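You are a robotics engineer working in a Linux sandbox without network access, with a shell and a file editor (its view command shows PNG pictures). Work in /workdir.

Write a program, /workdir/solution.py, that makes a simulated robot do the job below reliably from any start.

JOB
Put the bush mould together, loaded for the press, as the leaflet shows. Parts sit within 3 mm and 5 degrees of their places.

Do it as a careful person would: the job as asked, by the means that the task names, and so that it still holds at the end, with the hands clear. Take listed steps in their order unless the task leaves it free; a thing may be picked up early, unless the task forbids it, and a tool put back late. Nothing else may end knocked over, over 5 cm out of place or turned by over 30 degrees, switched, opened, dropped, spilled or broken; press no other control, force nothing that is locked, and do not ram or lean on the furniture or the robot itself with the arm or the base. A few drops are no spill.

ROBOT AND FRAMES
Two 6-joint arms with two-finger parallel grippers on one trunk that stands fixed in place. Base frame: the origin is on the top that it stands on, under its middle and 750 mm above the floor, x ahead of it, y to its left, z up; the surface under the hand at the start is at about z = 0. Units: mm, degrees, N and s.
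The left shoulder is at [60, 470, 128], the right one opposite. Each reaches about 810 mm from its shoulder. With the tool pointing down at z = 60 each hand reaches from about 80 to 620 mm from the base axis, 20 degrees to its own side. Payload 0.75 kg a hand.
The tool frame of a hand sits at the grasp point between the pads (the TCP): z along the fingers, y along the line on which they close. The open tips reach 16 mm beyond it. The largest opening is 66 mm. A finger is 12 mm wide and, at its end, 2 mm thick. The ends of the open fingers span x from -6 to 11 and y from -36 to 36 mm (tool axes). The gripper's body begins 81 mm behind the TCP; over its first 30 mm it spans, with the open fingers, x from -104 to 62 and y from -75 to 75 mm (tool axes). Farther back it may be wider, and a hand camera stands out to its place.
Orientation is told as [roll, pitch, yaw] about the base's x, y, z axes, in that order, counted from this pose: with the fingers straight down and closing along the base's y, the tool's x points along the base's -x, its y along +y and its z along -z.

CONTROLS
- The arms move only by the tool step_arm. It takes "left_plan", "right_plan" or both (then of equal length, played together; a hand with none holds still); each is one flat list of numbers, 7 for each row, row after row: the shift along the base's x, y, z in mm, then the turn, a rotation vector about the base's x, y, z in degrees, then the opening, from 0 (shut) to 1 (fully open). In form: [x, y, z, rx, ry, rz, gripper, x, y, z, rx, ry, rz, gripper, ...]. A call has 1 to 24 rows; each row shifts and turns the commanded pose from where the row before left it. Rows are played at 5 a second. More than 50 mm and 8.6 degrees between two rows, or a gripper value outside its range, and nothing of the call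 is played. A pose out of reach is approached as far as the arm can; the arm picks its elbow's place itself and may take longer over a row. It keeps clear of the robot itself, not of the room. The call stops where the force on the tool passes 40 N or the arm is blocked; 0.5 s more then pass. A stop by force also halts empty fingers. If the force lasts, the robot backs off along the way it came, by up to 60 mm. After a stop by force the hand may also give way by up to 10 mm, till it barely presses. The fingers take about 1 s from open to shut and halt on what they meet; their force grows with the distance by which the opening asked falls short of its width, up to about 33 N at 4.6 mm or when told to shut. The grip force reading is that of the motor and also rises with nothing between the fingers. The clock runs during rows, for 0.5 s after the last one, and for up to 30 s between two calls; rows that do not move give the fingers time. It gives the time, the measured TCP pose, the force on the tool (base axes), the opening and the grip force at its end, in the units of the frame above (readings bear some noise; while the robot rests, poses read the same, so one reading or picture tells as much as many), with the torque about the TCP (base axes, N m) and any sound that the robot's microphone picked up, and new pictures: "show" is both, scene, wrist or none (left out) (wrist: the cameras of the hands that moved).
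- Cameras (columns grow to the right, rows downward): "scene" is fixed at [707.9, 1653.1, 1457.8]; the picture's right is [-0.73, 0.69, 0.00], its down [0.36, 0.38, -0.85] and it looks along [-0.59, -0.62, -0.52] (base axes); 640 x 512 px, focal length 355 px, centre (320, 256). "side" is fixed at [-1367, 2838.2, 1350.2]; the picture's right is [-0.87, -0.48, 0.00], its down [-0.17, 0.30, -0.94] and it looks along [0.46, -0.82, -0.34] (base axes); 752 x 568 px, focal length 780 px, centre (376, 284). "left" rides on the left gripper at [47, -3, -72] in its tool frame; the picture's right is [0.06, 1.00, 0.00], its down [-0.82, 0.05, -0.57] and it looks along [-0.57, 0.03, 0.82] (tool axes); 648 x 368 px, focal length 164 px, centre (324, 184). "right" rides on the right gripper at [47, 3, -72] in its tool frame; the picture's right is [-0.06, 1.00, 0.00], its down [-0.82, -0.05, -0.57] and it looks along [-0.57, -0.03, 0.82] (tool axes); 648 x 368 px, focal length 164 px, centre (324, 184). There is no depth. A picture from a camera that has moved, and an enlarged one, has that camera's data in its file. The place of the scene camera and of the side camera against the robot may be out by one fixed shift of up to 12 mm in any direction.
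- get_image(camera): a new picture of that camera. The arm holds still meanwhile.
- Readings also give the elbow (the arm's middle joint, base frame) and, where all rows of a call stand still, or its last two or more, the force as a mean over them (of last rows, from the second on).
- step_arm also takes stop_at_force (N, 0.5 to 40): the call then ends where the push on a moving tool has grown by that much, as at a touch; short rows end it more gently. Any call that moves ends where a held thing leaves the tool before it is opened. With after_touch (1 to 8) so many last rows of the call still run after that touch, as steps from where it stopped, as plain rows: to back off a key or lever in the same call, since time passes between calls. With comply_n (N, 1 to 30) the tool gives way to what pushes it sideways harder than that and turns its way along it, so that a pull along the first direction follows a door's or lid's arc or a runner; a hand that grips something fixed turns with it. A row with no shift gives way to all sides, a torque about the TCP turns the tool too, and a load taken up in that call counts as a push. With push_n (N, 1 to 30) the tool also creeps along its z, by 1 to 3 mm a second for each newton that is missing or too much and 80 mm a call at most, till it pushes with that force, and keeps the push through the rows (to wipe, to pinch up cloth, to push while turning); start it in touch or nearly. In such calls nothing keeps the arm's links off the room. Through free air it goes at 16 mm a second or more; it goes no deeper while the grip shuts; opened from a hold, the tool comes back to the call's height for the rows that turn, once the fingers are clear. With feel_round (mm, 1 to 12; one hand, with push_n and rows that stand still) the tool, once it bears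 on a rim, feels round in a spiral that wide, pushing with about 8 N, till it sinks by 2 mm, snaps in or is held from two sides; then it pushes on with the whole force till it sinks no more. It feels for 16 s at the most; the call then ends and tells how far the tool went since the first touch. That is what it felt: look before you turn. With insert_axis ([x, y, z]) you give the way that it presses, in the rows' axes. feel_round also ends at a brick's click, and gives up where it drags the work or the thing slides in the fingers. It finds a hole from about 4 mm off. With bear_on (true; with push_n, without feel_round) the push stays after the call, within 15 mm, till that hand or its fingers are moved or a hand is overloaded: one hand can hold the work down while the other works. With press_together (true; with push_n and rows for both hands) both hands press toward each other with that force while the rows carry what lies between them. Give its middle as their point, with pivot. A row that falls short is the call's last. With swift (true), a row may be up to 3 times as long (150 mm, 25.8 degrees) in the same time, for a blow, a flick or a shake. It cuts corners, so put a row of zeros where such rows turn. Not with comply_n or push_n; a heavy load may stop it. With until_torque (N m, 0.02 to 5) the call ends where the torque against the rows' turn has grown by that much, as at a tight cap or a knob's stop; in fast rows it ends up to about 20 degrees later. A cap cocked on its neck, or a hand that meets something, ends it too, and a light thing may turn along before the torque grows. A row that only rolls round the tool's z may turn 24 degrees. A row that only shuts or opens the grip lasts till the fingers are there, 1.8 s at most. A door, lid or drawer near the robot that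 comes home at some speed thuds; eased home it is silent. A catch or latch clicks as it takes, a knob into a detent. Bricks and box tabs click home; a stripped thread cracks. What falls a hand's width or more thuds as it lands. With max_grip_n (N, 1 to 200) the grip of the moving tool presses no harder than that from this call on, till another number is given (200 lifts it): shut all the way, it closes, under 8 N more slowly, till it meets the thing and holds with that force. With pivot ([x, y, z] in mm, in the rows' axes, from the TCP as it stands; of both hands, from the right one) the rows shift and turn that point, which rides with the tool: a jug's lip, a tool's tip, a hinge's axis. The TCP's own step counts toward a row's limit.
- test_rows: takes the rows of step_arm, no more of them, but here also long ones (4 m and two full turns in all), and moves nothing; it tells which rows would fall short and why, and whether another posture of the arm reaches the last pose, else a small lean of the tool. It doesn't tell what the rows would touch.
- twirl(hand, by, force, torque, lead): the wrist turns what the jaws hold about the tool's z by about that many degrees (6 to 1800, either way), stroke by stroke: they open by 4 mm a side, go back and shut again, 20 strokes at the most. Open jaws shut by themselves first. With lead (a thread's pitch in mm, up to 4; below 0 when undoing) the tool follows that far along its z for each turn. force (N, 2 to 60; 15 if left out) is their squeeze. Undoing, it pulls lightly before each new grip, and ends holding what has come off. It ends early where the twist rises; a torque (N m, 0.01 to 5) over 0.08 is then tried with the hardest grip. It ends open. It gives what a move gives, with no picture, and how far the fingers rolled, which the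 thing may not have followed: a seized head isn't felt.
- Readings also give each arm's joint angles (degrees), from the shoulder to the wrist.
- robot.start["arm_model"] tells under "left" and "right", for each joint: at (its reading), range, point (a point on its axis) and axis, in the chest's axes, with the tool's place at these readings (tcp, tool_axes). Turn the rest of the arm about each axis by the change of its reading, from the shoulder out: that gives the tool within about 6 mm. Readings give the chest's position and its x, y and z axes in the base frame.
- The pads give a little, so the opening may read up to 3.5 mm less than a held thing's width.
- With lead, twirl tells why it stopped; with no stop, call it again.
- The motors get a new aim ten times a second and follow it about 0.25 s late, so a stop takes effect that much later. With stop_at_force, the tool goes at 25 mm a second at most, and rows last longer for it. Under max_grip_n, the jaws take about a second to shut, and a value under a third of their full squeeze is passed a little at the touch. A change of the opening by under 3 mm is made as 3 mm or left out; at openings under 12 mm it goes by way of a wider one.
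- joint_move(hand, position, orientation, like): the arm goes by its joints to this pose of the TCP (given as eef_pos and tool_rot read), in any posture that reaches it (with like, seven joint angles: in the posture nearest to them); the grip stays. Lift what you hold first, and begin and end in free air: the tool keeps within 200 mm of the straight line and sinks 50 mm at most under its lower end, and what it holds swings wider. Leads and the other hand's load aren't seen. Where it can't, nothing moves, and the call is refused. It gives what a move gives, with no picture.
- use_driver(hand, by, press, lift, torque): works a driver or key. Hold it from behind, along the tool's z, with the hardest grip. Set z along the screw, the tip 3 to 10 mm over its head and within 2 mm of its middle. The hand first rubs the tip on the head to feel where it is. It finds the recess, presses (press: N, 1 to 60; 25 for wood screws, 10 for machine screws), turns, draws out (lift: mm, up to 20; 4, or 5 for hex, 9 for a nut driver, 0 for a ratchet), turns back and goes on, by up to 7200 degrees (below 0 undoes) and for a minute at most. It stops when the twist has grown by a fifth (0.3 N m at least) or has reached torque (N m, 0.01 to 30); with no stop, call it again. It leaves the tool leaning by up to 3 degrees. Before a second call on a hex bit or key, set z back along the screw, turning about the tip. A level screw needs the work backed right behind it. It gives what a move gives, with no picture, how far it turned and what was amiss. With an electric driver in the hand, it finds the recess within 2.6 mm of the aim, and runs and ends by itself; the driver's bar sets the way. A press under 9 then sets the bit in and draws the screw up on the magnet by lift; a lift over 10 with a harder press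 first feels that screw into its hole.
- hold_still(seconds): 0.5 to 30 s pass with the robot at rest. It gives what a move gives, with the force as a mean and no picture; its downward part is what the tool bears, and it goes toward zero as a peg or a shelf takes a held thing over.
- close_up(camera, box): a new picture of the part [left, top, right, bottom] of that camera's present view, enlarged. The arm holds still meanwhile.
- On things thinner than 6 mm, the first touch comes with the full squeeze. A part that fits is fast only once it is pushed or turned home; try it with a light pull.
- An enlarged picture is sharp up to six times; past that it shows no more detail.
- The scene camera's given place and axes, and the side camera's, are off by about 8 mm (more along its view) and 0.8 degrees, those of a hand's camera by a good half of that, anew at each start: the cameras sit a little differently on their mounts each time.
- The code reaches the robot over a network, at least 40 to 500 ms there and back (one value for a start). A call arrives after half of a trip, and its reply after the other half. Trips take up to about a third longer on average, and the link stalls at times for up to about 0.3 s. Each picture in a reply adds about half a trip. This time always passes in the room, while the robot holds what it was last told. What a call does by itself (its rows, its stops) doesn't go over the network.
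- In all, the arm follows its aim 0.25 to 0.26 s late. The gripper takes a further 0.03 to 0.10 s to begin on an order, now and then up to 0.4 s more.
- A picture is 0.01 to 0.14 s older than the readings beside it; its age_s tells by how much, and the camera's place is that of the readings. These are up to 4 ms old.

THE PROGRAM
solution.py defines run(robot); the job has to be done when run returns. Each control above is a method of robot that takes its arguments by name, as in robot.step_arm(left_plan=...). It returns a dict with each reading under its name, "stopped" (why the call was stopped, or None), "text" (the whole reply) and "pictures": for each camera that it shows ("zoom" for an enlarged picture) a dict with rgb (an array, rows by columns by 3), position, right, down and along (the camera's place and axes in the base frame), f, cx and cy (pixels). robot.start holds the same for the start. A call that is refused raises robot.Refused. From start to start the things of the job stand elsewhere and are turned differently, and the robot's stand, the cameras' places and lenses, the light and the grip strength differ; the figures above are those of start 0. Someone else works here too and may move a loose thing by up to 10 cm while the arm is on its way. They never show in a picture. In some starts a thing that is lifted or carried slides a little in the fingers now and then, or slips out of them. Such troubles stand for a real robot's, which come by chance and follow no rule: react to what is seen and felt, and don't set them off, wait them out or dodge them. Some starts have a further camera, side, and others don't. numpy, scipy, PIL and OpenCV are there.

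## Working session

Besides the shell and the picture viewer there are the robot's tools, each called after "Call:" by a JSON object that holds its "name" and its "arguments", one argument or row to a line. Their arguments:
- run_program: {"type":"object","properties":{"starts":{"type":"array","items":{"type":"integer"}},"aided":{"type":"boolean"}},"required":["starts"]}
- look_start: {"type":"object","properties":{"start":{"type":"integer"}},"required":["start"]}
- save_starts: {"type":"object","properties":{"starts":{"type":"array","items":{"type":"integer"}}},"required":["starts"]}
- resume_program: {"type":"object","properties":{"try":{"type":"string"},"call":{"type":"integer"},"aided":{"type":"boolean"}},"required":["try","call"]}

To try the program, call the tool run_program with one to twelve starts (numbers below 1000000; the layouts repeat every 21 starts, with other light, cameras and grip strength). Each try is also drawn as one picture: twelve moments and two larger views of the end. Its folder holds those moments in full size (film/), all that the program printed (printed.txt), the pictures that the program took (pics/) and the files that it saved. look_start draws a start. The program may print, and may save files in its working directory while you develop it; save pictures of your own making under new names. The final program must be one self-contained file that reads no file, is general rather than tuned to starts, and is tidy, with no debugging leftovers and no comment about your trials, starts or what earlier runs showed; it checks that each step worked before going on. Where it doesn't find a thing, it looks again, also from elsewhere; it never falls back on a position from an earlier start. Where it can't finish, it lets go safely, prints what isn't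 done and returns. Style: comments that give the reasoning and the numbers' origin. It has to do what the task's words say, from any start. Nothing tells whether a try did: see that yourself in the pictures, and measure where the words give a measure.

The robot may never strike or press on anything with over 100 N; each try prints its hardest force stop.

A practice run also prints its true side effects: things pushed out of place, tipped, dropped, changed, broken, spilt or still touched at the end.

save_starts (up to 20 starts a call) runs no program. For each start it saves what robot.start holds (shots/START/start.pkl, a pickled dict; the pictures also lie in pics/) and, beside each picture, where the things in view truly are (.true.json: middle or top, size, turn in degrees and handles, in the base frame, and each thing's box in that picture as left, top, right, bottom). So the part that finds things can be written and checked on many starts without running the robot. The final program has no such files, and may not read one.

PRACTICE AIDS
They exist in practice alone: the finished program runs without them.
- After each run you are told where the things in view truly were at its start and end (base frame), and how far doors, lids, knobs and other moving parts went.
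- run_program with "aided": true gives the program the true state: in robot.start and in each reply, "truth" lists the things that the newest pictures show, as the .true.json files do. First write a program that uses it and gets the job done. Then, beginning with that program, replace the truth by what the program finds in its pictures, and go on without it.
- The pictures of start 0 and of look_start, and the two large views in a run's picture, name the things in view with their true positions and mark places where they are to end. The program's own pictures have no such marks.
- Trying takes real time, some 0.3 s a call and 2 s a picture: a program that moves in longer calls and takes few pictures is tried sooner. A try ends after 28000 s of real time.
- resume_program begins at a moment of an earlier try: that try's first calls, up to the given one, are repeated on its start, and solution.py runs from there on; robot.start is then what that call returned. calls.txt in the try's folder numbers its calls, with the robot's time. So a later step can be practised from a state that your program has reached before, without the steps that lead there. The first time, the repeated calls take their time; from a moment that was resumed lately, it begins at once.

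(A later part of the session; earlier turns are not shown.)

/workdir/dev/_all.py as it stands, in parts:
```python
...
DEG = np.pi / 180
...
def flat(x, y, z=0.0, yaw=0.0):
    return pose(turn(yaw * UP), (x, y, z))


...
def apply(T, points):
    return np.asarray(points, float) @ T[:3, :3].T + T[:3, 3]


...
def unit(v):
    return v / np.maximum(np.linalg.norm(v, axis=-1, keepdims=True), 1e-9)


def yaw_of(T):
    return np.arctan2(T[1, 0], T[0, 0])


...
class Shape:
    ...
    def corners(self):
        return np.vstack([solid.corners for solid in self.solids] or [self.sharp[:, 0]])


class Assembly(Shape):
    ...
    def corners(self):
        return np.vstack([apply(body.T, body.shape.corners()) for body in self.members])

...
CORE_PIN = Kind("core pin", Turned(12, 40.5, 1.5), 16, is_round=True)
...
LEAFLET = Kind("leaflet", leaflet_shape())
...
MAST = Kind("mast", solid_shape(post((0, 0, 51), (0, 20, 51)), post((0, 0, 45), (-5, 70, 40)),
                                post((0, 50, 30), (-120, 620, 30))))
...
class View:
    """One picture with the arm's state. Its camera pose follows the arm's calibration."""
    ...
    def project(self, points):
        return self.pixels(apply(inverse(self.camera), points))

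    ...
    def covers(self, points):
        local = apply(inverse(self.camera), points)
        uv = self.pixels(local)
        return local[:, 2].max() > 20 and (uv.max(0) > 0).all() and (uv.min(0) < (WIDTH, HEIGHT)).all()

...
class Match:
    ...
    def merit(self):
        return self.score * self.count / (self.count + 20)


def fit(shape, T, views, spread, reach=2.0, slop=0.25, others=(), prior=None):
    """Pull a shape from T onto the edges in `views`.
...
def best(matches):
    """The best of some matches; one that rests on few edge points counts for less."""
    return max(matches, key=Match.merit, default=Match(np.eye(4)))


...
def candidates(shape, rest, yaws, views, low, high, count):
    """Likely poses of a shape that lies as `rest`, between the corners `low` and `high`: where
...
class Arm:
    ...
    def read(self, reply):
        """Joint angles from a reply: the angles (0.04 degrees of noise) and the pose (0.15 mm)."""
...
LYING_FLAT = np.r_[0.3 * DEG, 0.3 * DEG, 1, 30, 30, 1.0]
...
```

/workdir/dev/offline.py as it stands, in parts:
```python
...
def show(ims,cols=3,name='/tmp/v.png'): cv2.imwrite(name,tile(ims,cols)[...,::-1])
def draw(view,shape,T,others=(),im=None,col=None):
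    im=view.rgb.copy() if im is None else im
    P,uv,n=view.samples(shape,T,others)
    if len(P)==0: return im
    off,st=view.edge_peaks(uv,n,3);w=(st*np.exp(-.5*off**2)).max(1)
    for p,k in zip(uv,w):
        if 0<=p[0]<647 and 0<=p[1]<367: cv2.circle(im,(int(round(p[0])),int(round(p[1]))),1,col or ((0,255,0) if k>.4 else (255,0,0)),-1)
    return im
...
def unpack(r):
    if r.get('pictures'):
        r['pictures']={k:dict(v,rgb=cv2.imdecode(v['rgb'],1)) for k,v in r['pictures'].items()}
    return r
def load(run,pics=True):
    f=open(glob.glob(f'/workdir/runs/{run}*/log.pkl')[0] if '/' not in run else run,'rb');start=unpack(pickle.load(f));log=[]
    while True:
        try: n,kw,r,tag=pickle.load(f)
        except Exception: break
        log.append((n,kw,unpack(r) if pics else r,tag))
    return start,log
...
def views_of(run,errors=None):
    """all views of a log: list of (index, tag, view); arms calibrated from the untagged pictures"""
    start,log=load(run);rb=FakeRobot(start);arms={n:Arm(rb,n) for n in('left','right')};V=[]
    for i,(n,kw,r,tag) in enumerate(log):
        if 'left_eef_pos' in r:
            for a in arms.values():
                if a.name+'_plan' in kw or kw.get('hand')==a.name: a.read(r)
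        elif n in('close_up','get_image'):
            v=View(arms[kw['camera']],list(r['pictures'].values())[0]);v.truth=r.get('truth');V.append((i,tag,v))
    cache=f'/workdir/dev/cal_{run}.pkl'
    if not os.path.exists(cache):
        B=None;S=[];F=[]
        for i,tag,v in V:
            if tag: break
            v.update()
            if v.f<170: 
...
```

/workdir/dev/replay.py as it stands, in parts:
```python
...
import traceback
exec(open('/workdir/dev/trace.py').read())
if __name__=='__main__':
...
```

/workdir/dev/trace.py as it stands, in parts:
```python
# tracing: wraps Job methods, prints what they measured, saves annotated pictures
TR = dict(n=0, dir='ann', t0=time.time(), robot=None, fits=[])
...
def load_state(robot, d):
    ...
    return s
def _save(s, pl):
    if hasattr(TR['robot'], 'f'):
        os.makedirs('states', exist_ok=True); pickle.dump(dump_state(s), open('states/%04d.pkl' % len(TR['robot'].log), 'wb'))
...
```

View /tmp/v.png

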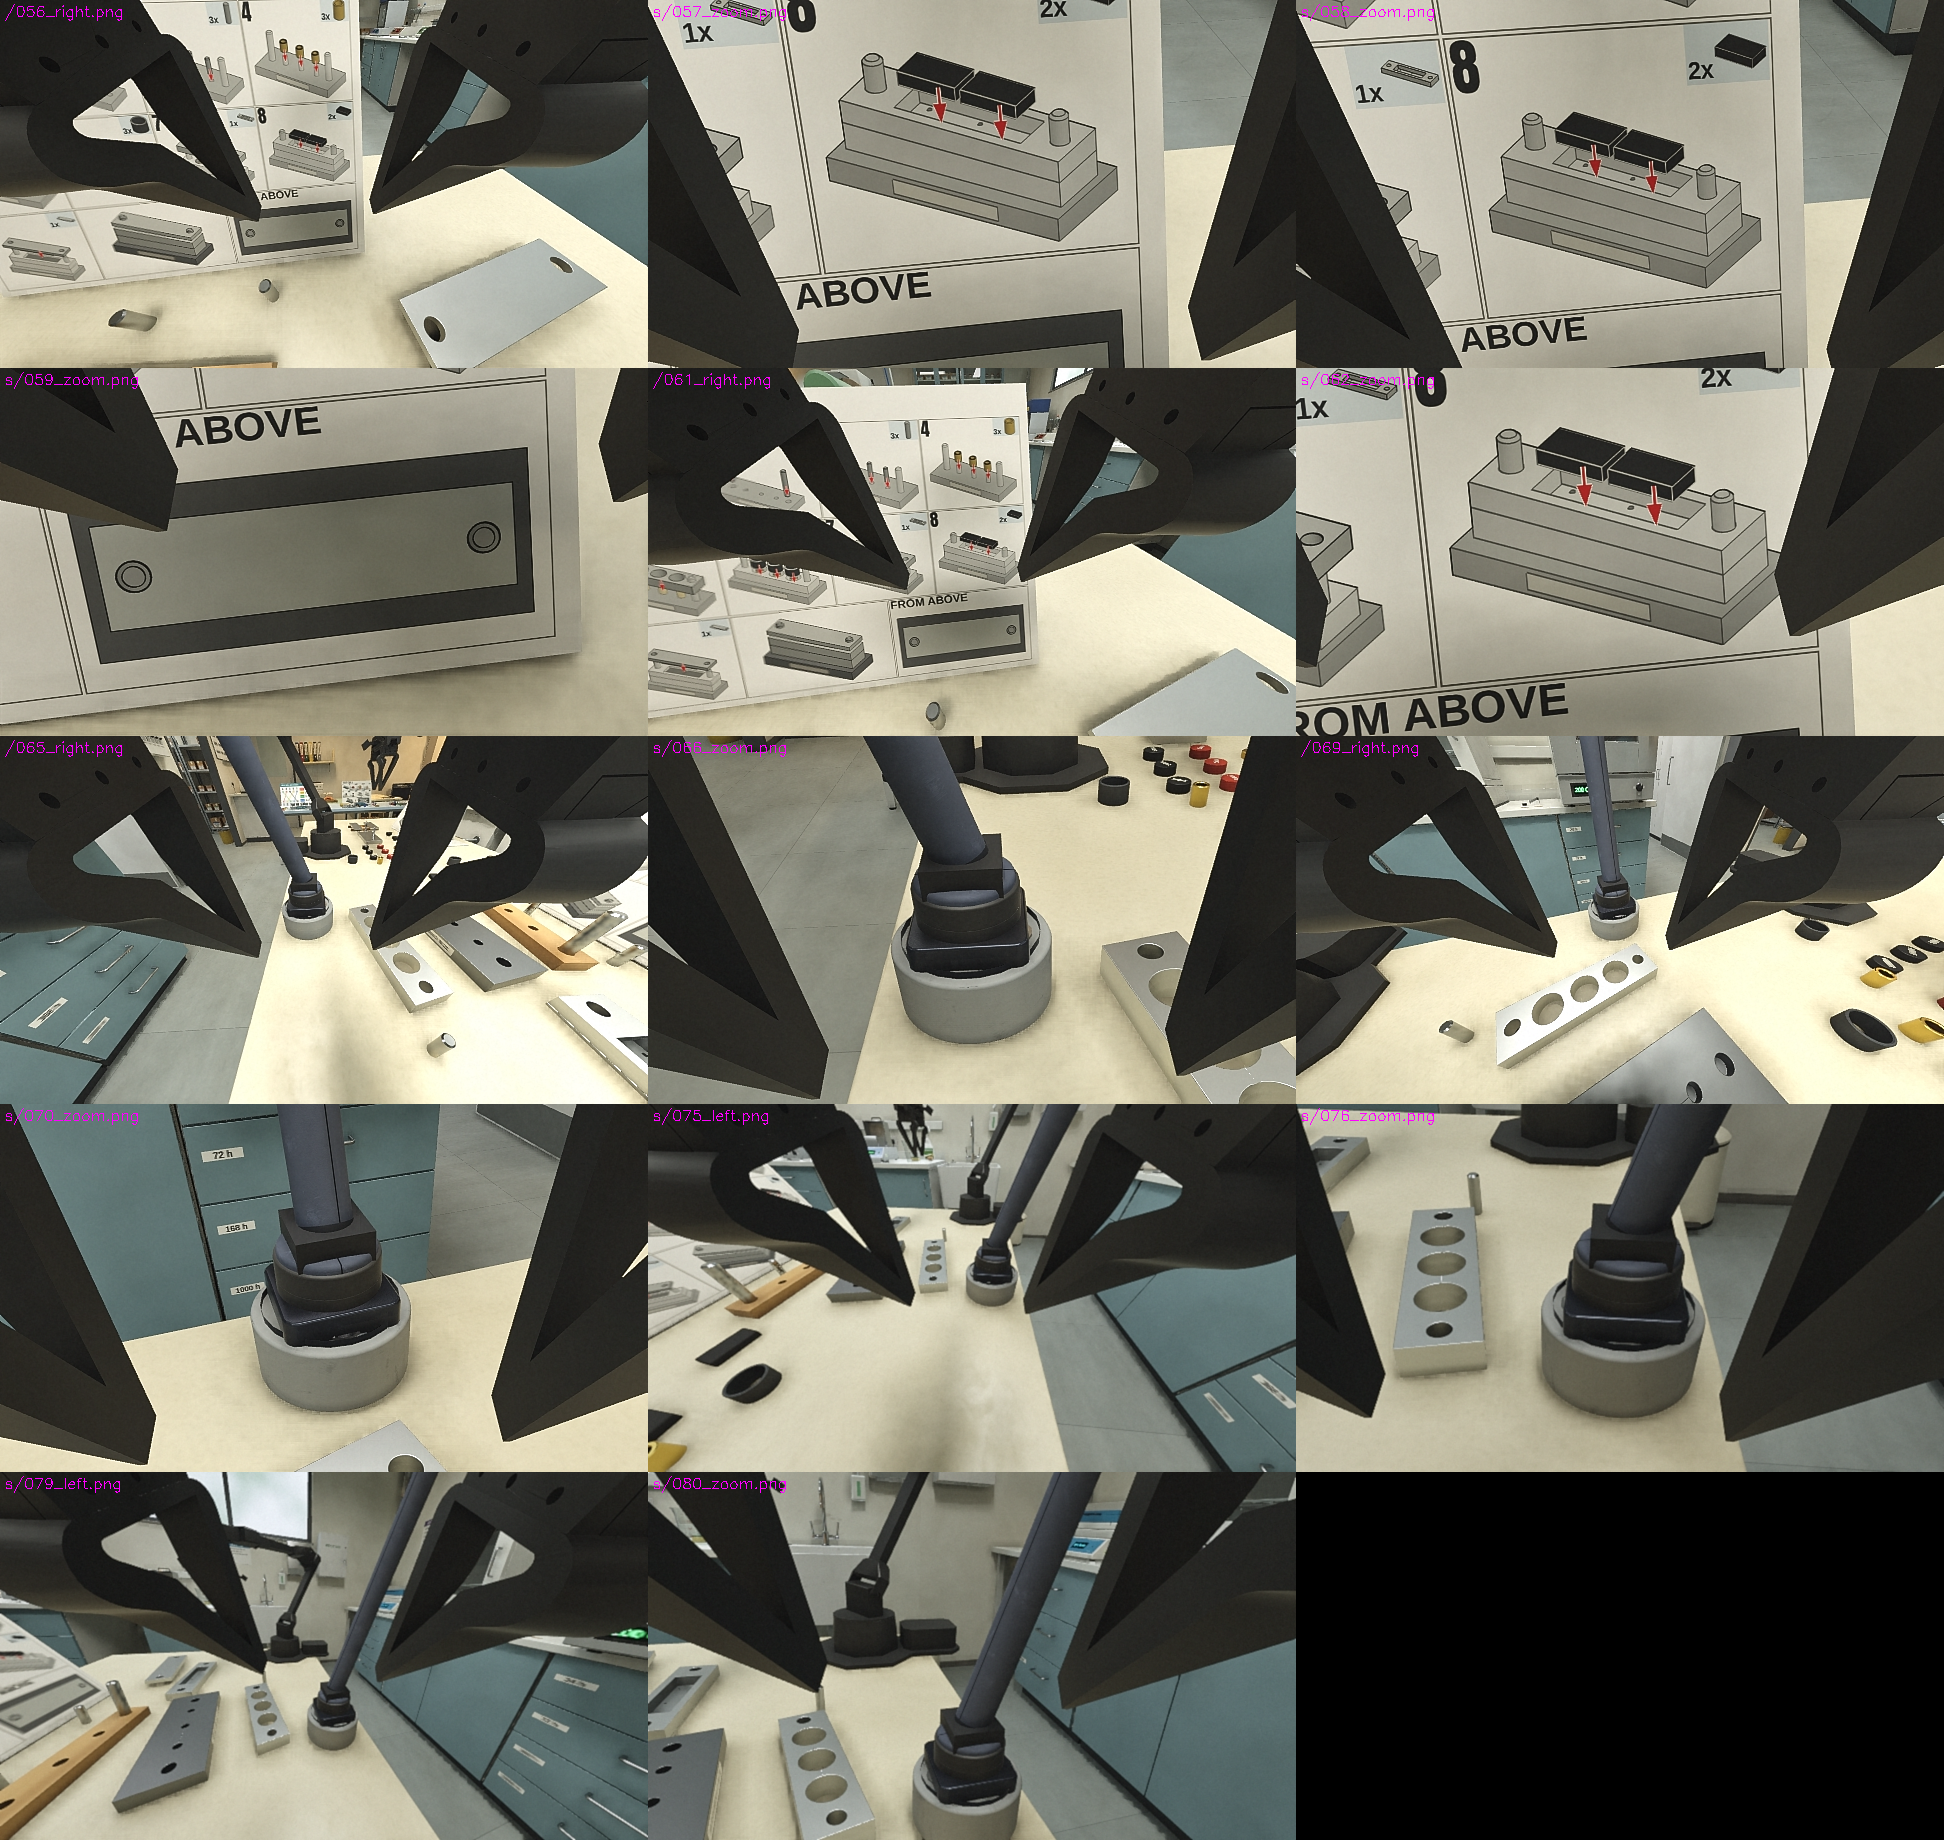

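```bash
cd /workdir/dev; cat > an23.py <<'E'
from offline import *
start,log,arms,B,V=views_of('016_start0')
X=[v for i,t,v in V if t]
print(len(X))
# rectify panel 8 on the leaflet's plane
m=best(fit(LEAFLET.shape,flat(504+dx,-40,0,a*DEG),[X[0],X[4]],np.r_[3*DEG,3*DEG,5*DEG,10,10,2],6,.5) for dx in(-10,0,10) for a in(-6,-3,0));print(m.T[:3,3],yaw_of(m.T)/DEG,m.merit())
rise=unit(np.array([135.,0,265]));out=[]
for v in (X[1],X[5]):
    a,b=np.meshgrid(np.arange(-95,-205,-1/12),np.arange(160,85,-1/12))
    P=apply(m.T,a[...,None]*np.array([0,1,0])+b[...,None]*rise)
    uv=v.project(P).astype(np.float32);out.append(cv2.remap(v.rgb,uv[...,0],uv[...,1],cv2.INTER_CUBIC))
show(out,1)
ims=[]
for v in X[7::2]:
    im=v.rgb.copy()
    for s in MAST.shape.solids:
        for p in v.project(s.points): cv2.circle(im,tuple(int(x) for x in np.clip(p,-999,999)),1,(0,255,0),-1)
    ims.append(im[::-1,::-1])
show(ims,2,'/tmp/v2.png')
E
python3 an23.py
```

```text
016_start0 15 3
14
[501.96 -40.21   4.87] -0.8127827952499243 0.8491972849972234
```

View /tmp/v.png

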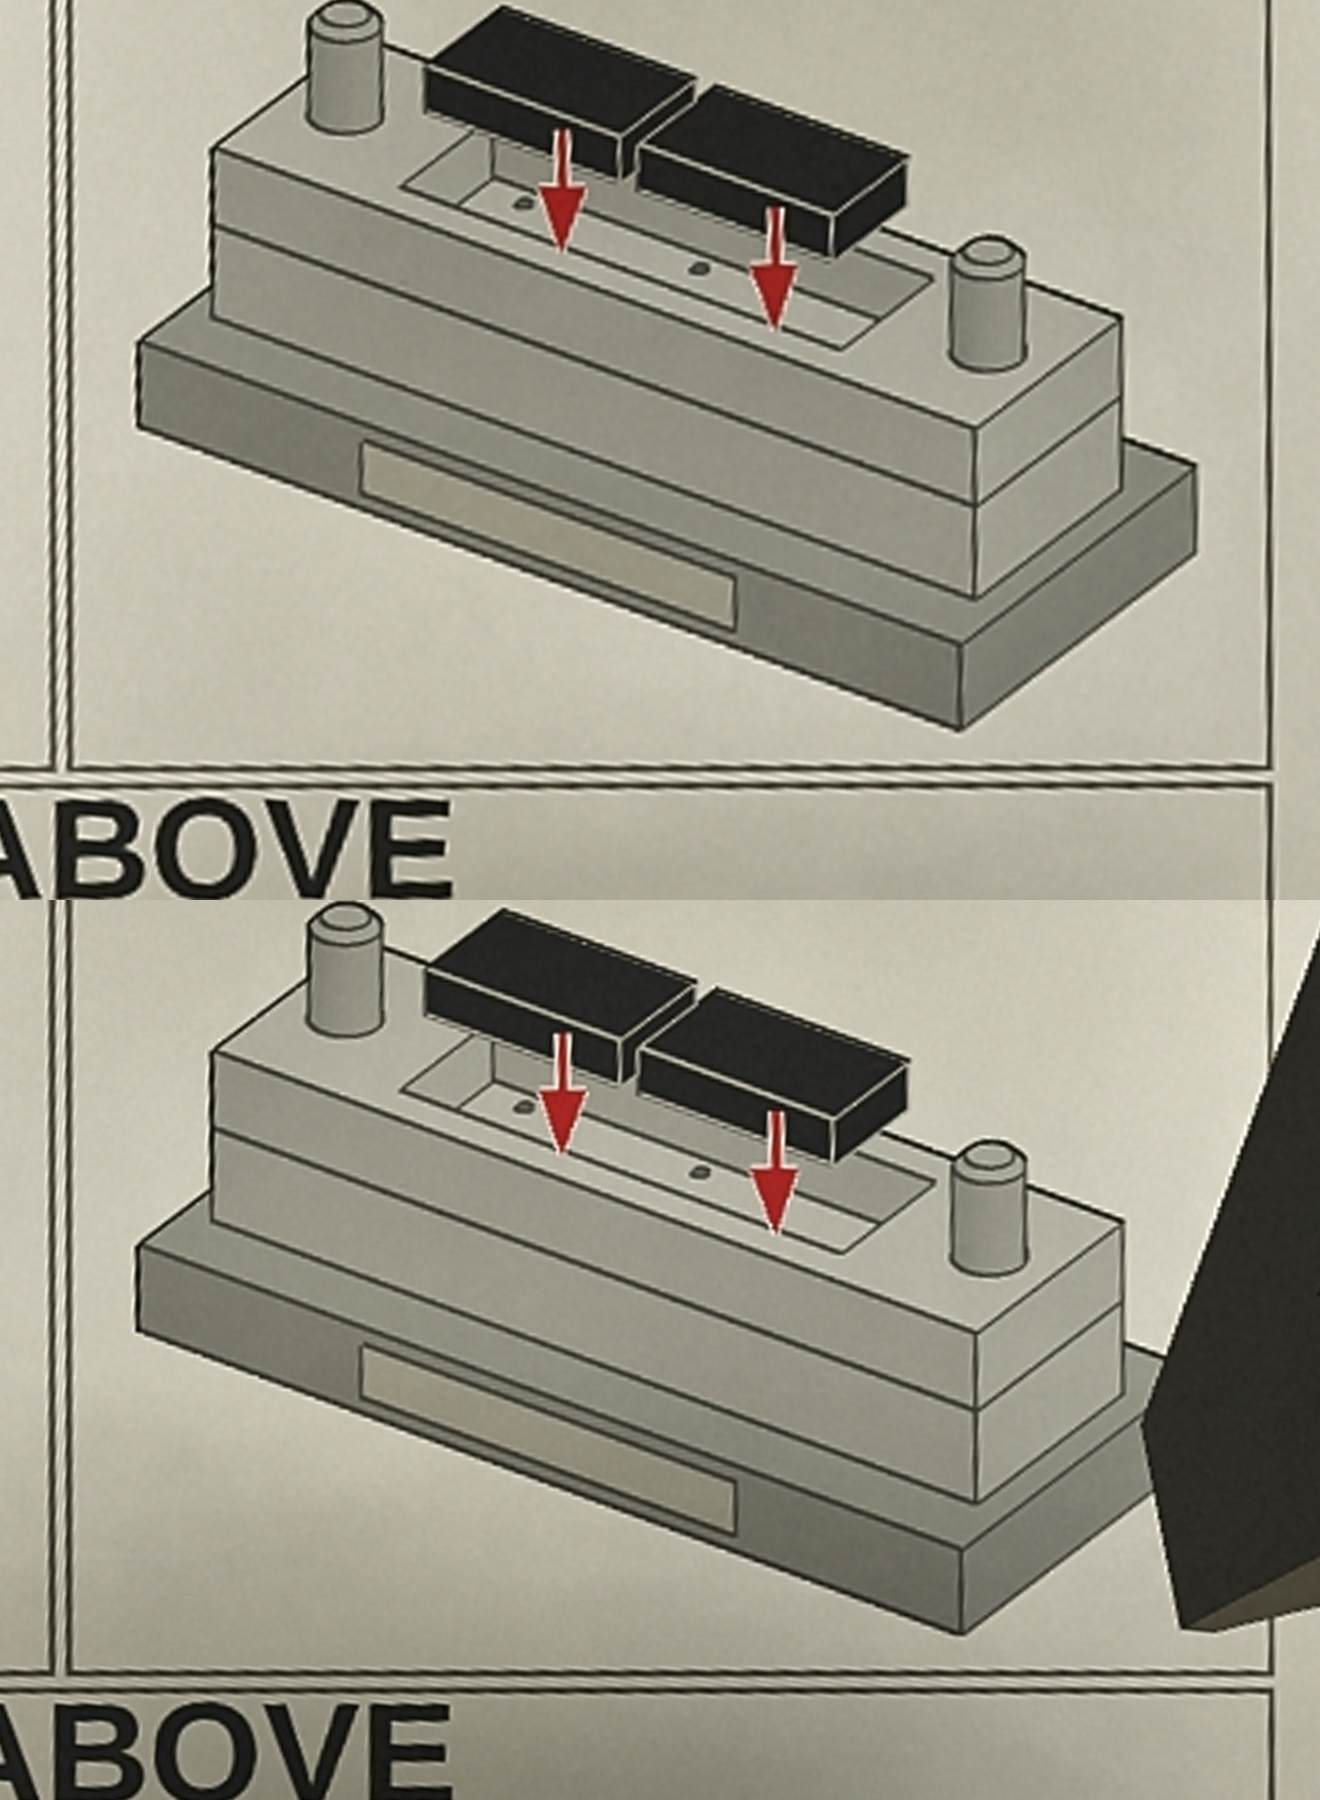

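View /tmp/v2.png

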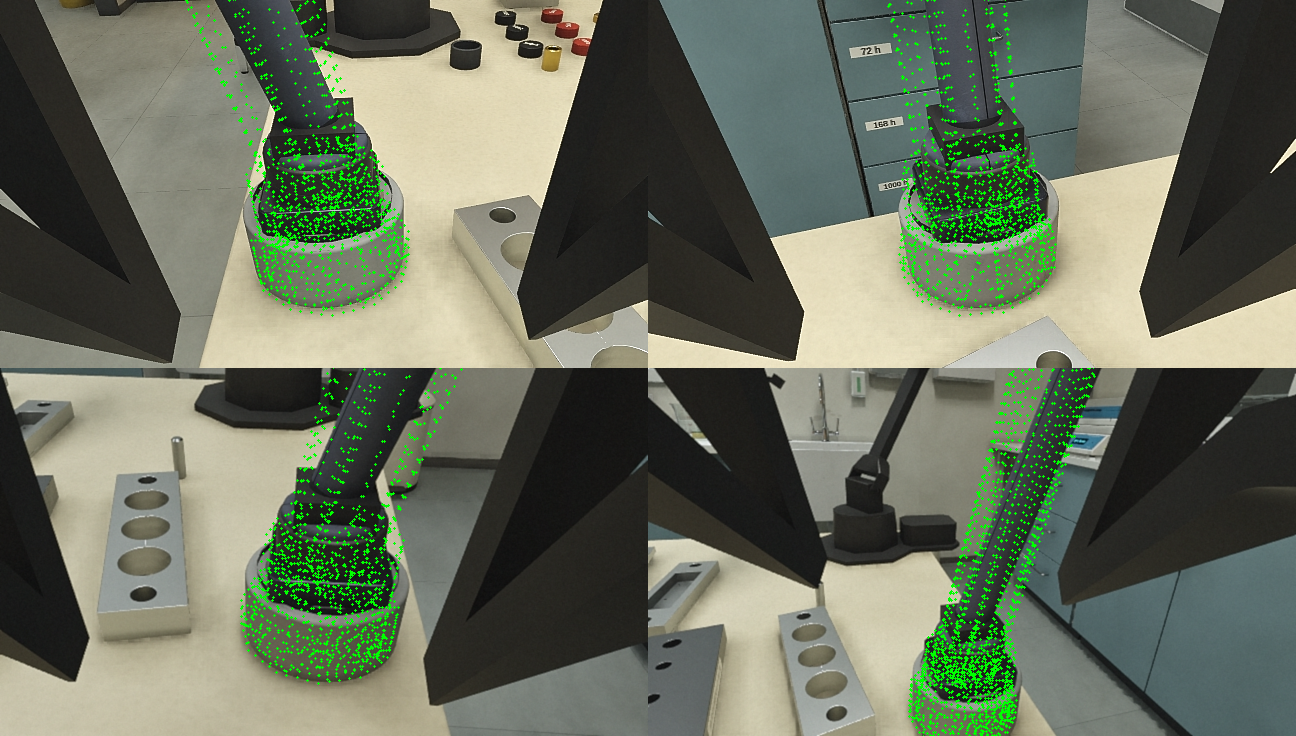

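```bash
cd /workdir; awk '/PLAN cavity/,/PLAN rubber/' runs/015_start0/printed.txt | cut -c1-170 | grep -v "^\[.*\]        #" | awk '/aim: base/{p=1} /PLAN/{p=0;print} p'
```

```text
[ 312  596s] PLAN cavity plate 0.0 right from [132. -78.] ease 21.1/21.1 lean 0 
[ 327  621s]   aim: base [0.3 0.2 0.5] deg [-0.8 -0.4  1.1] mm #26 merits 0.82/319 0.68/658 [ 76.  15.  87.  -4.  74. -25.]
[ 330  626s]     step off 0.59 z 120.7 [0.1 0.1 0.2] deg [ 0.2  0.1 -0.2] mm F [ 0.7  0.3 -1.8] 
[ 331  627s]     step off 0.63 z 116.9 [-0.2  0.2 -0. ] deg [ 0.1 -0.6 -1. ] mm F [ 1.3  0.6 -2.3] 
[ 332  628s]     step off 0.99 z 112.4 [ 0.   0.1 -0. ] deg [ 0.7  0.7 -0.5] mm F [ 0.5  1.6 -3.1] (0,)
[ 333  630s]     step off 0.63 z 109.1 [-0.   0.1 -0.1] deg [ 0.5 -0.2 -0.8] mm F [ 1.3  1.7 -3. ] (np.int64(0),)
[ 333  630s]   enter: True
[ 334  633s]     slide z 99.5 [ 0.1 -0.  -0.1] deg [-0.7 -1.5  0.4] mm F [ 0.  -0.2 -2. ] (0,)
[ 335  636s]     slide z 89.6 [ 0.1 -0.1 -0.2] deg [-0.2 -0.3  0. ] mm F [-0.5  0.6 -1.7] (0,)
[ 336  638s]     slide z 79.4 [ 0.1 -0.1 -0.2] deg [ 0.1 -0.2 -0.2] mm F [-1.1 -1.1 -3.6] (0,)
[ 337  641s]     slide z 70.5 [ 0.1 -0.1  0. ] deg [0.4 0.2 1.1] mm F [-0.3  0.4 -2.7] (0,)
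[ 338  644s]     slide z 60.6 [-0. -0.  0.] deg [0.7 0.7 0.1] mm F [ 0.8  1.1 -2.1] (0,)
[ 339  646s]     slide z 50.9 [ 0.1 -0.  -0.2] deg [-0.1  0.8  0.3] mm F [ 0.9  0.9 -2.5] (0,)
[ 340  649s]     slide z 45.3 [ 0.1 -0.1 -0.1] deg [0.3 1.1 0.4] mm F [ 0.1  2.2 -1.8] (0,)
[ 340  649s]   lower: True [ 0.1 -0.  -0.2] deg [1.  0.4 0.4] mm F [ 0.1  2.2 -1.8]
[ 345  658s]   SITS cavity plate [-1.6 -0.1  0.2] deg [ 0.1  0.1 -0.5] mm home 0.77 raised 0.77
[ 345  659s] PLAN outer shell 47.0 left from [487. 270.] ease 18.8/17.4 lean 10 
[ 356  682s]   aim: base [-0.4 -0.1  0.3] deg [ 0.4 -1.4 -0.8] mm #29 merits 0.46/309 0.63/457 0.69/126 [69. 53. 31.  1. 88.  3.]
[ 358  686s]     step off 0.85 z 85.0 [-0.2  0.1  0.2] deg [-0.8  0.1  0.2] mm F [  6.1 -16.   -0.2] 
[ 359  688s]     step off 0.74 z 85.4 [-0.2 -0.  -0.1] deg [-0.8  0.1  3.6] mm F [-0.2 -1.4 -3. ] 
[ 360  689s]     step off 0.66 z 82.2 [-0.4 -0.1  0.2] deg [-0.  -0.4  0.4] mm F [  5.5 -13.4   0.1] 
[ 361  691s]     step off 3.05 z 81.2 [ 0.3 -0.  -0.2] deg [-1.1  2.7 -0.6] mm F [-0.8  1.3 -3.9] 
[ 362  693s]     step off 1.85 z 82.6 [-0.9 -0.3  0.1] deg [ 0.1 -1.3  0.8] mm F [  4.9 -13.6   1. ] 
[ 363  694s]     step off 0.58 z 86.0 [-0.7 -0.   0.1] deg [-0.2 -0.2  4.7] mm F [-1.2  2.3 -3.2] 
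[ 364  695s]     step off 1.83 z 83.6 [-0.7 -0.   0.1] deg [1.8 0.1 6.8] mm F [ 3.5 -9.3  0.9] (0,)
[ 365  698s]     step off 0.73 z 78.9 [-0.6  0.5 -0.4] deg [-0.2  0.8 -2.4] mm F [  5.6 -11.2  -0.7] 
[ 366  703s]     step off 0.53 z 77.4 [-0.6  0.5 -0.2] deg [0.1 0.8 1. ] mm F [ 2.6 -7.7  0.9] (np.int64(4),)
[ 367  708s]     step off 0.47 z 77.3 [-0.6  0.4 -0.2] deg [0.2 0.8 2.5] mm F [-0.4  1.6 -0.4] (np.int64(4),)
[ 368  713s]     step off 0.60 z 74.8 [-0.4  0.7 -0.2] deg [ 0.1  0.8 -0. ] mm F [-5.1 10.6 -1.1] (np.int64(8),)
[ 368  713s]   enter: True
[ 369  717s]     slide z 74.9 [-0.3 -0.1 -0.1] deg [ 0.5 -1.2  9.3] mm F [-0.7  0.6 -0.1] (0,)
[ 370  721s]     slide z 69.2 [-0.1  0.  -0.1] deg [ 0.3 -0.3  3.6] mm F [0.  0.1 1.9] (4,)
[ 371  724s]     slide z 71.3 [-0.3 -0.1 -0.1] deg [ 0.7 -1.1  5.7] mm F [-3.6  8.1 -3. ] (0,)
[ 372  727s]     slide z 71.3 [-0.3 -0.1 -0.1] deg [ 0.7 -1.   5.7] mm F [-3.7  8.7 -0.9] (4,)
[ 373  730s]     slide z 65.9 [ 0.1 -0.1 -0.2] deg [ 0.3 -0.2  0.2] mm F [ 1.6 -3.6  2.5] (8,)
[ 373  730s]   lower: True [-0.3  0.6 -0.4] deg [0.4 0.7 0.2] mm F [ 1.6 -3.6  2.5]
[ 378  744s]   SITS outer shell [-0.2  0.7  0. ] deg [ 0.2 -0.4  0.1] mm home 0.58 raised 0.58
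[ 378  745s] PLAN outer shell 0.0 left from [276. 206.] ease 20.0/18.7 lean 0 
[ 389  766s]   aim: base [ 0.2 -0.9  0.5] deg [-0.  -0.7 -0.1] mm #32 merits 0.52/319 0.58/805 0.76/241 [  68.   46.   45.    1.   90. -133.]
[ 391  770s]     step off 0.52 z 81.1 [ 0.1 -0.2 -0.1] deg [-0.6  0.1 -2.2] mm F [-2.7  6.3 -0.1] 
[ 392  771s]     step off 0.52 z 80.8 [ 0.1 -0.2 -0.1] deg [-0.6  0.1  0.5] mm F [-1.5  2.1  1.1] 
[ 393  772s]     step off 0.26 z 76.7 [-0.  -0.2 -0.1] deg [-0.4 -0.1  1.4] mm F [-0.1  0.2  1.3] (0,)
[ 394  774s]     step off 0.34 z 73.7 [ 0.2 -0.2 -0.1] deg [-0.4  0.1 -0.5] mm F [-1.   3.2  0.9] (np.int64(0),)
[ 394  774s]   enter: True
[ 395  775s]     slide z 64.9 [ 0.2 -0.2 -0. ] deg [ 0.9 -0.1  0. ] mm F [-2.1  7.8 -0.5] (0,)
[ 395  775s]   lower: True [ 0.4 -0.3 -0.1] deg [ 0.2 -0.2  0. ] mm F [-2.1  7.8 -0.5]
[ 401  787s]   SITS outer shell [ 0.3  0.9 -0. ] deg [-0.2  0.2  0.3] mm home 0.60 raised 0.59
[ 401  787s] PLAN outer shell -47.0 left from [153. 335.] ease 20.9/21.2 lean 0 
[ 412  806s]   aim: base [-0.2 -0.3  0.4] deg [ 0.9 -1.8 -0.4] mm #35 merits 0.45/312 0.61/279 0.77/121 [ 67.  34.  64.   2.  82. -13.]
[ 414  809s]     step off 0.19 z 82.0 [-0.1  0.2 -0. ] deg [-0.1  0.2 -0.2] mm F [-0.4  0.9  0.8] 
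[ 415  811s]     step off 0.65 z 78.9 [0.1 0.1 0.2] deg [ 0.3  0.5 -0.3] mm F [ 0.7 -0.2  2.1] 
[ 416  814s]     step off 0.64 z 75.7 [0.  0.2 0.2] deg [-0.2  0.5 -3.5] mm F [-1.6  2.4  0.9] 
[ 417  819s]     step off 0.65 z 75.5 [ 0.   0.2 -0.3] deg [-0.2  0.6 -3.6] mm F [ 0.4 -0.5  1.2] 
[ 418  824s]     step off 0.65 z 75.5 [ 0.   0.2 -0.2] deg [-0.2  0.6 -3.7] mm F [-1.6  4.8 -1.5] 
[ 419  830s]     step off 0.65 z 73.3 [-0.1  0.2  0.1] deg [ 0.4 -0.5  0.4] mm F [ 0.8 -1.5  2.4] (0,)
[ 420  839s]     step off 0.88 z 72.7 [-0.2  0.1  0.1] deg [ 0.5 -0.7  1.9] mm F [-1.7  0.8  3. ] (np.int64(0),)
[ 420  839s]   enter: True
[ 421  849s]     slide z 67.2 [ 0.3  0.1 -0. ] deg [ 0.  -0.1  2.7] mm F [-3.1  6.3  5.3] (0,)
[ 422  856s]     slide z 65.3 [ 0.2 -0.1 -0.1] deg [ 0.1 -0.2  0.7] mm F [ 1.4 -3.8  0.4] (0,)
[ 422  856s]   lower: True [-0.  0.  0.] deg [ 0.5 -0.8  0.7] mm F [ 1.4 -3.8  0.4]
[ 427  871s]   SITS outer shell [-0.3 -0.2 -0. ] deg [ 0.4 -0.3  0.1] mm home 0.62 raised 0.61
[ 427  871s] PLAN pot plate 0.0 right from [ 331. -285.] ease 19.3/21.1 lean 0 
[ 442  897s]   aim: base [-0.4  0.6 -0.2] deg [-1.  -0.9  1.9] mm #38 merits 0.83/311 0.66/1083 [ 76.  15.  87.  -5.  75. -25.]
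[ 445  904s]     step off 0.89 z 115.5 [-0.   0.2 -0. ] deg [-0.6 -0.5 -2.2] mm F [ 0.6  2.8 -1.4] 
[ 446  905s]     step off 0.68 z 115.1 [ 0.  -0.3 -0.1] deg [0.4 0.1 0.4] mm F [ 0.7  0.5 -0.7] 
[ 447  907s]     step off 0.49 z 111.6 [ 0.  -0.3 -0.1] deg [ 0.1 -0.4  1.9] mm F [-0.6  0.8 -0.8] (0,)
[ 448  912s]     step off 1.34 z 104.7 [-0.3  0.1  0.1] deg [-0.8 -0.7 -4.4] mm F [-1.2 -1.7 -3.1] (np.int64(4),)
[ 448  912s]   enter: True
[ 449  920s]     slide z 97.3 [0. 0. 0.] deg [0.1 0.3 2.6] mm F [-0.1  0.6 -0.8] (0,)
[ 450  927s]     slide z 89.5 [0.1 0.  0.1] deg [0.1 0.5 2.2] mm F [ 0.5  1.3 -0.4] (0,)
[ 451  934s]     slide z 82.2 [0.1 0.  0. ] deg [0.3 0.3 2.7] mm F [ 1.1  1.4 -0.7] (0,)
[ 452  941s]     slide z 74.4 [ 0. -0.  0.] deg [0.6 0.3 2.2] mm F [ 0.7  0.5 -0.6] (0,)
[ 453  947s]     slide z 68.8 [ 0.1 -0.   0. ] deg [0.5 0.2 2.7] mm F [ 0.7  2.1 -1.2] (0,)
[ 454  952s]     slide z 68.5 [ 0.1 -0.1  0. ] deg [0.6 0.2 2.3] mm F [-0.1  1.4 -1.8] (0,)
[ 455  960s]     slide z 64.7 [-0.1 -0.1  0. ] deg [ 0.5 -0.1 -1.4] mm F [ 0.6 -2.5 -0.3] (4,)
[ 455  960s]   lower: True [-0.5  0.   0.2] deg [ 0.2 -0.4 -1.4] mm F [ 0.6 -2.5 -0.3]
[ 460  976s]   SITS pot plate [-1.3  0.1  0.1] deg [ 0.1 -0.2  0.1] mm home 0.81 raised 0.80
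[ 460  976s] PLAN rubber charge 27.0 left from [354. 251.] ease 19.6/19.2 lean 10 
```

```bash
cd /workdir; grep "SITS\|aim: base" runs/015_start0/printed.txt | cut -c1-150 | head -24; cat > dev/st.py <<'E'
# offline access to a run's saved states and views
from offline import *
exec(open('/workdir/dev/trace.py').read()[open('/workdir/dev/trace.py').read().index('KINDS = '):].split('def _save')[0])
def job_at(run,call): return load_state(None,pickle.load(open('/workdir/runs/%s/states/%04d.pkl'%(run,call),'rb')))
def calls_of(run): return sorted(int(f[-8:-4]) for f in glob.glob('/workdir/runs/%s/states/*.pkl'%run))
_logs={}
def views_between(run,job,a,b):
    if run not in _logs: _logs[run]=load(run,False)[1]
    arms={x.name:x for x in job.arms};V=[]
    for i,(n,kw,r,tag) in enumerate(_logs[run][:b]):
        if 'left_eef_pos' in r:
            for x in job.arms:
                if x.name+'_plan' in kw or kw.get('hand')==x.name: x.read(r)
        elif n in('close_up','get_image') and i+1>=a:
            v=View(arms[kw['camera']],list(unpack(dict(r))['pictures'].values())[0]);v.call=i+1;v.truth=r.get('truth');V.append(v)
    return V
E
cat > dev/an24.py <<'E'
from st import *
run='015_start7';j=job_at(run,calls_of(run)[1]);V=views_between(run,j,42,66)
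T=flat(581-1.8,-304-2.2)@CORE_PIN.rest;ims=[]
for v in V:
    if v.covers(apply(T,CORE_PIN.shape.corners())):
        m=fit(CORE_PIN.shape,T,[v],LYING_FLAT,2.5,.7,j.own+j.scenery);print(v.call,m.merit(),m.count,m.T[:3,3]);ims.append(draw(v,CORE_PIN.shape,m.T,j.own+j.scenery)[::-1,::-1])
print([t[:2,3] for t in candidates(CORE_PIN.shape,CORE_PIN.rest,0,V,(550,-340),(620,-280),5)])
m=fit(CORE_PIN.shape,T,V,LYING_FLAT,2.5,.7,j.own+j.scenery);print(m.merit(),m.count)
show(ims,2)
E
cd dev; python3 an24.py
```

```text
[  80  192s]   aim: base [ 0.1 -0.4 -0.1] deg [ 0.6  0.5 -0.1] mm #1 merits 0.64/107 0.65/108 0.65/108 [59. 11. 97. -4. 68.  4.]
[  91  205s]   SITS guide pin [-0.5 -0.2 -0. ] deg [-0.1  0.3  0.7] mm home 0.69 raised 0.70
[ 102  221s]   aim: base [ 0.3  0.1 -0.1] deg [ 0.1 -0.5  0.2] mm #4 merits 0.68/108 0.72/134 0.71/134 [65. 26. 74.  1. 81.  1.]
[ 113  239s]   SITS guide pin [-0.3  0.1 -0. ] deg [-0.   0.3  0.5] mm home 0.70 raised 0.71
[ 126  266s]   aim: base [-0.1 -0.3 -0.2] deg [ 0.1 -0.2 -0.1] mm #7 merits 0.59/100 0.75/78 0.74/75 [ 65.  24.  87. -10.  74. 146.]
[ 143  291s]   SITS core pin [-0.4  0.3 -0. ] deg [-0.3  0.1  0.2] mm home 0.65 raised 0.66
[ 153  307s]   aim: base [-0.1 -0.  -0.3] deg [ 0.1  0.2 -0. ] mm #10 merits 0.57/100 0.76/141 0.72/77 [66. 27. 82. -4. 69. -4.]
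[ 164  323s]   SITS core pin [-0.4  0.3 -0. ] deg [-0.2  0.1  0.2] mm home 0.67 raised 0.67
[ 211  412s]   aim: base [-0.1 -0.  -0.2] deg [ 0.1 -0.2 -0.1] mm #14 merits 0.68/102 0.80/117 0.73/66 [ 67.  28.  80.   2.  61. -36.]
[ 223  429s]   SITS core pin [-0.3  0.8 -0. ] deg [ 0.2  0.1 -0.1] mm home 0.62 raised 0.64
[ 235  451s]   aim: base [-0.  -0.3  0. ] deg [ 0.1 -0.5  0.1] mm #17 merits 0.70/210 0.77/199 0.73/67 [ 68.  53.  33.   4.  86. -13.]
[ 253  481s]   SITS inner tube [ 0.5 -0.1  0. ] deg [ 0.9  0.1 -0.5] mm home 0.76 raised 0.78
[ 264  503s]   aim: base [ 0.1 -0.4  0.1] deg [ 0.3 -0.4  0. ] mm #20 merits 0.61/223 0.68/285 0.75/83 [68. 48. 40.  1. 93.  2.]
[ 280  533s]   SITS inner tube [ 0.2  0.6 -0. ] deg [-0.3  0.4 -0.3] mm home 0.78 raised 0.79
[ 292  556s]   aim: base [ 0.2 -0.3  0.1] deg [ 0.4 -0.5  0.2] mm #23 merits 0.59/222 0.69/296 0.73/70 [ 66.  35.  65.   2.  82. -14.]
[ 312  596s]   SITS inner tube [ 0.   0.1 -0. ] deg [-0.   0.  -0.2] mm home 0.75 raised 0.75
[ 327  621s]   aim: base [0.3 0.2 0.5] deg [-0.8 -0.4  1.1] mm #26 merits 0.82/319 0.68/658 [ 76.  15.  87.  -4.  74. -25.]
[ 345  658s]   SITS cavity plate [-1.6 -0.1  0.2] deg [ 0.1  0.1 -0.5] mm home 0.77 raised 0.77
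[ 356  682s]   aim: base [-0.4 -0.1  0.3] deg [ 0.4 -1.4 -0.8] mm #29 merits 0.46/309 0.63/457 0.69/126 [69. 53. 31.  1. 88.  3.]
[ 378  744s]   SITS outer shell [-0.2  0.7  0. ] deg [ 0.2 -0.4  0.1] mm home 0.58 raised 0.58
[ 389  766s]   aim: base [ 0.2 -0.9  0.5] deg [-0.  -0.7 -0.1] mm #32 merits 0.52/319 0.58/805 0.76/241 [  68.   46.   45.    1.   90. -133.]
[ 401  787s]   SITS outer shell [ 0.3  0.9 -0. ] deg [-0.2  0.2  0.3] mm home 0.60 raised 0.59
[ 412  806s]   aim: base [-0.2 -0.3  0.4] deg [ 0.9 -1.8 -0.4] mm #35 merits 0.45/312 0.61/279 0.77/121 [ 67.  34.  64.   2.  82. -13.]
[ 427  871s]   SITS outer shell [-0.3 -0.2 -0. ] deg [ 0.4 -0.3  0.1] mm home 0.62 raised 0.61
43 0.781003336769973 131 [ 578.42 -307.07   20.2 ]
56 0.0 0 [ 579.2  -306.2    20.25]
[array([ 550.4, -295.6]), array([ 577.6, -306. ]), array([ 559.2, -287.6]), array([ 576., -294.]), array([ 571.2, -292.4])]
0.7809508214023851 131
```

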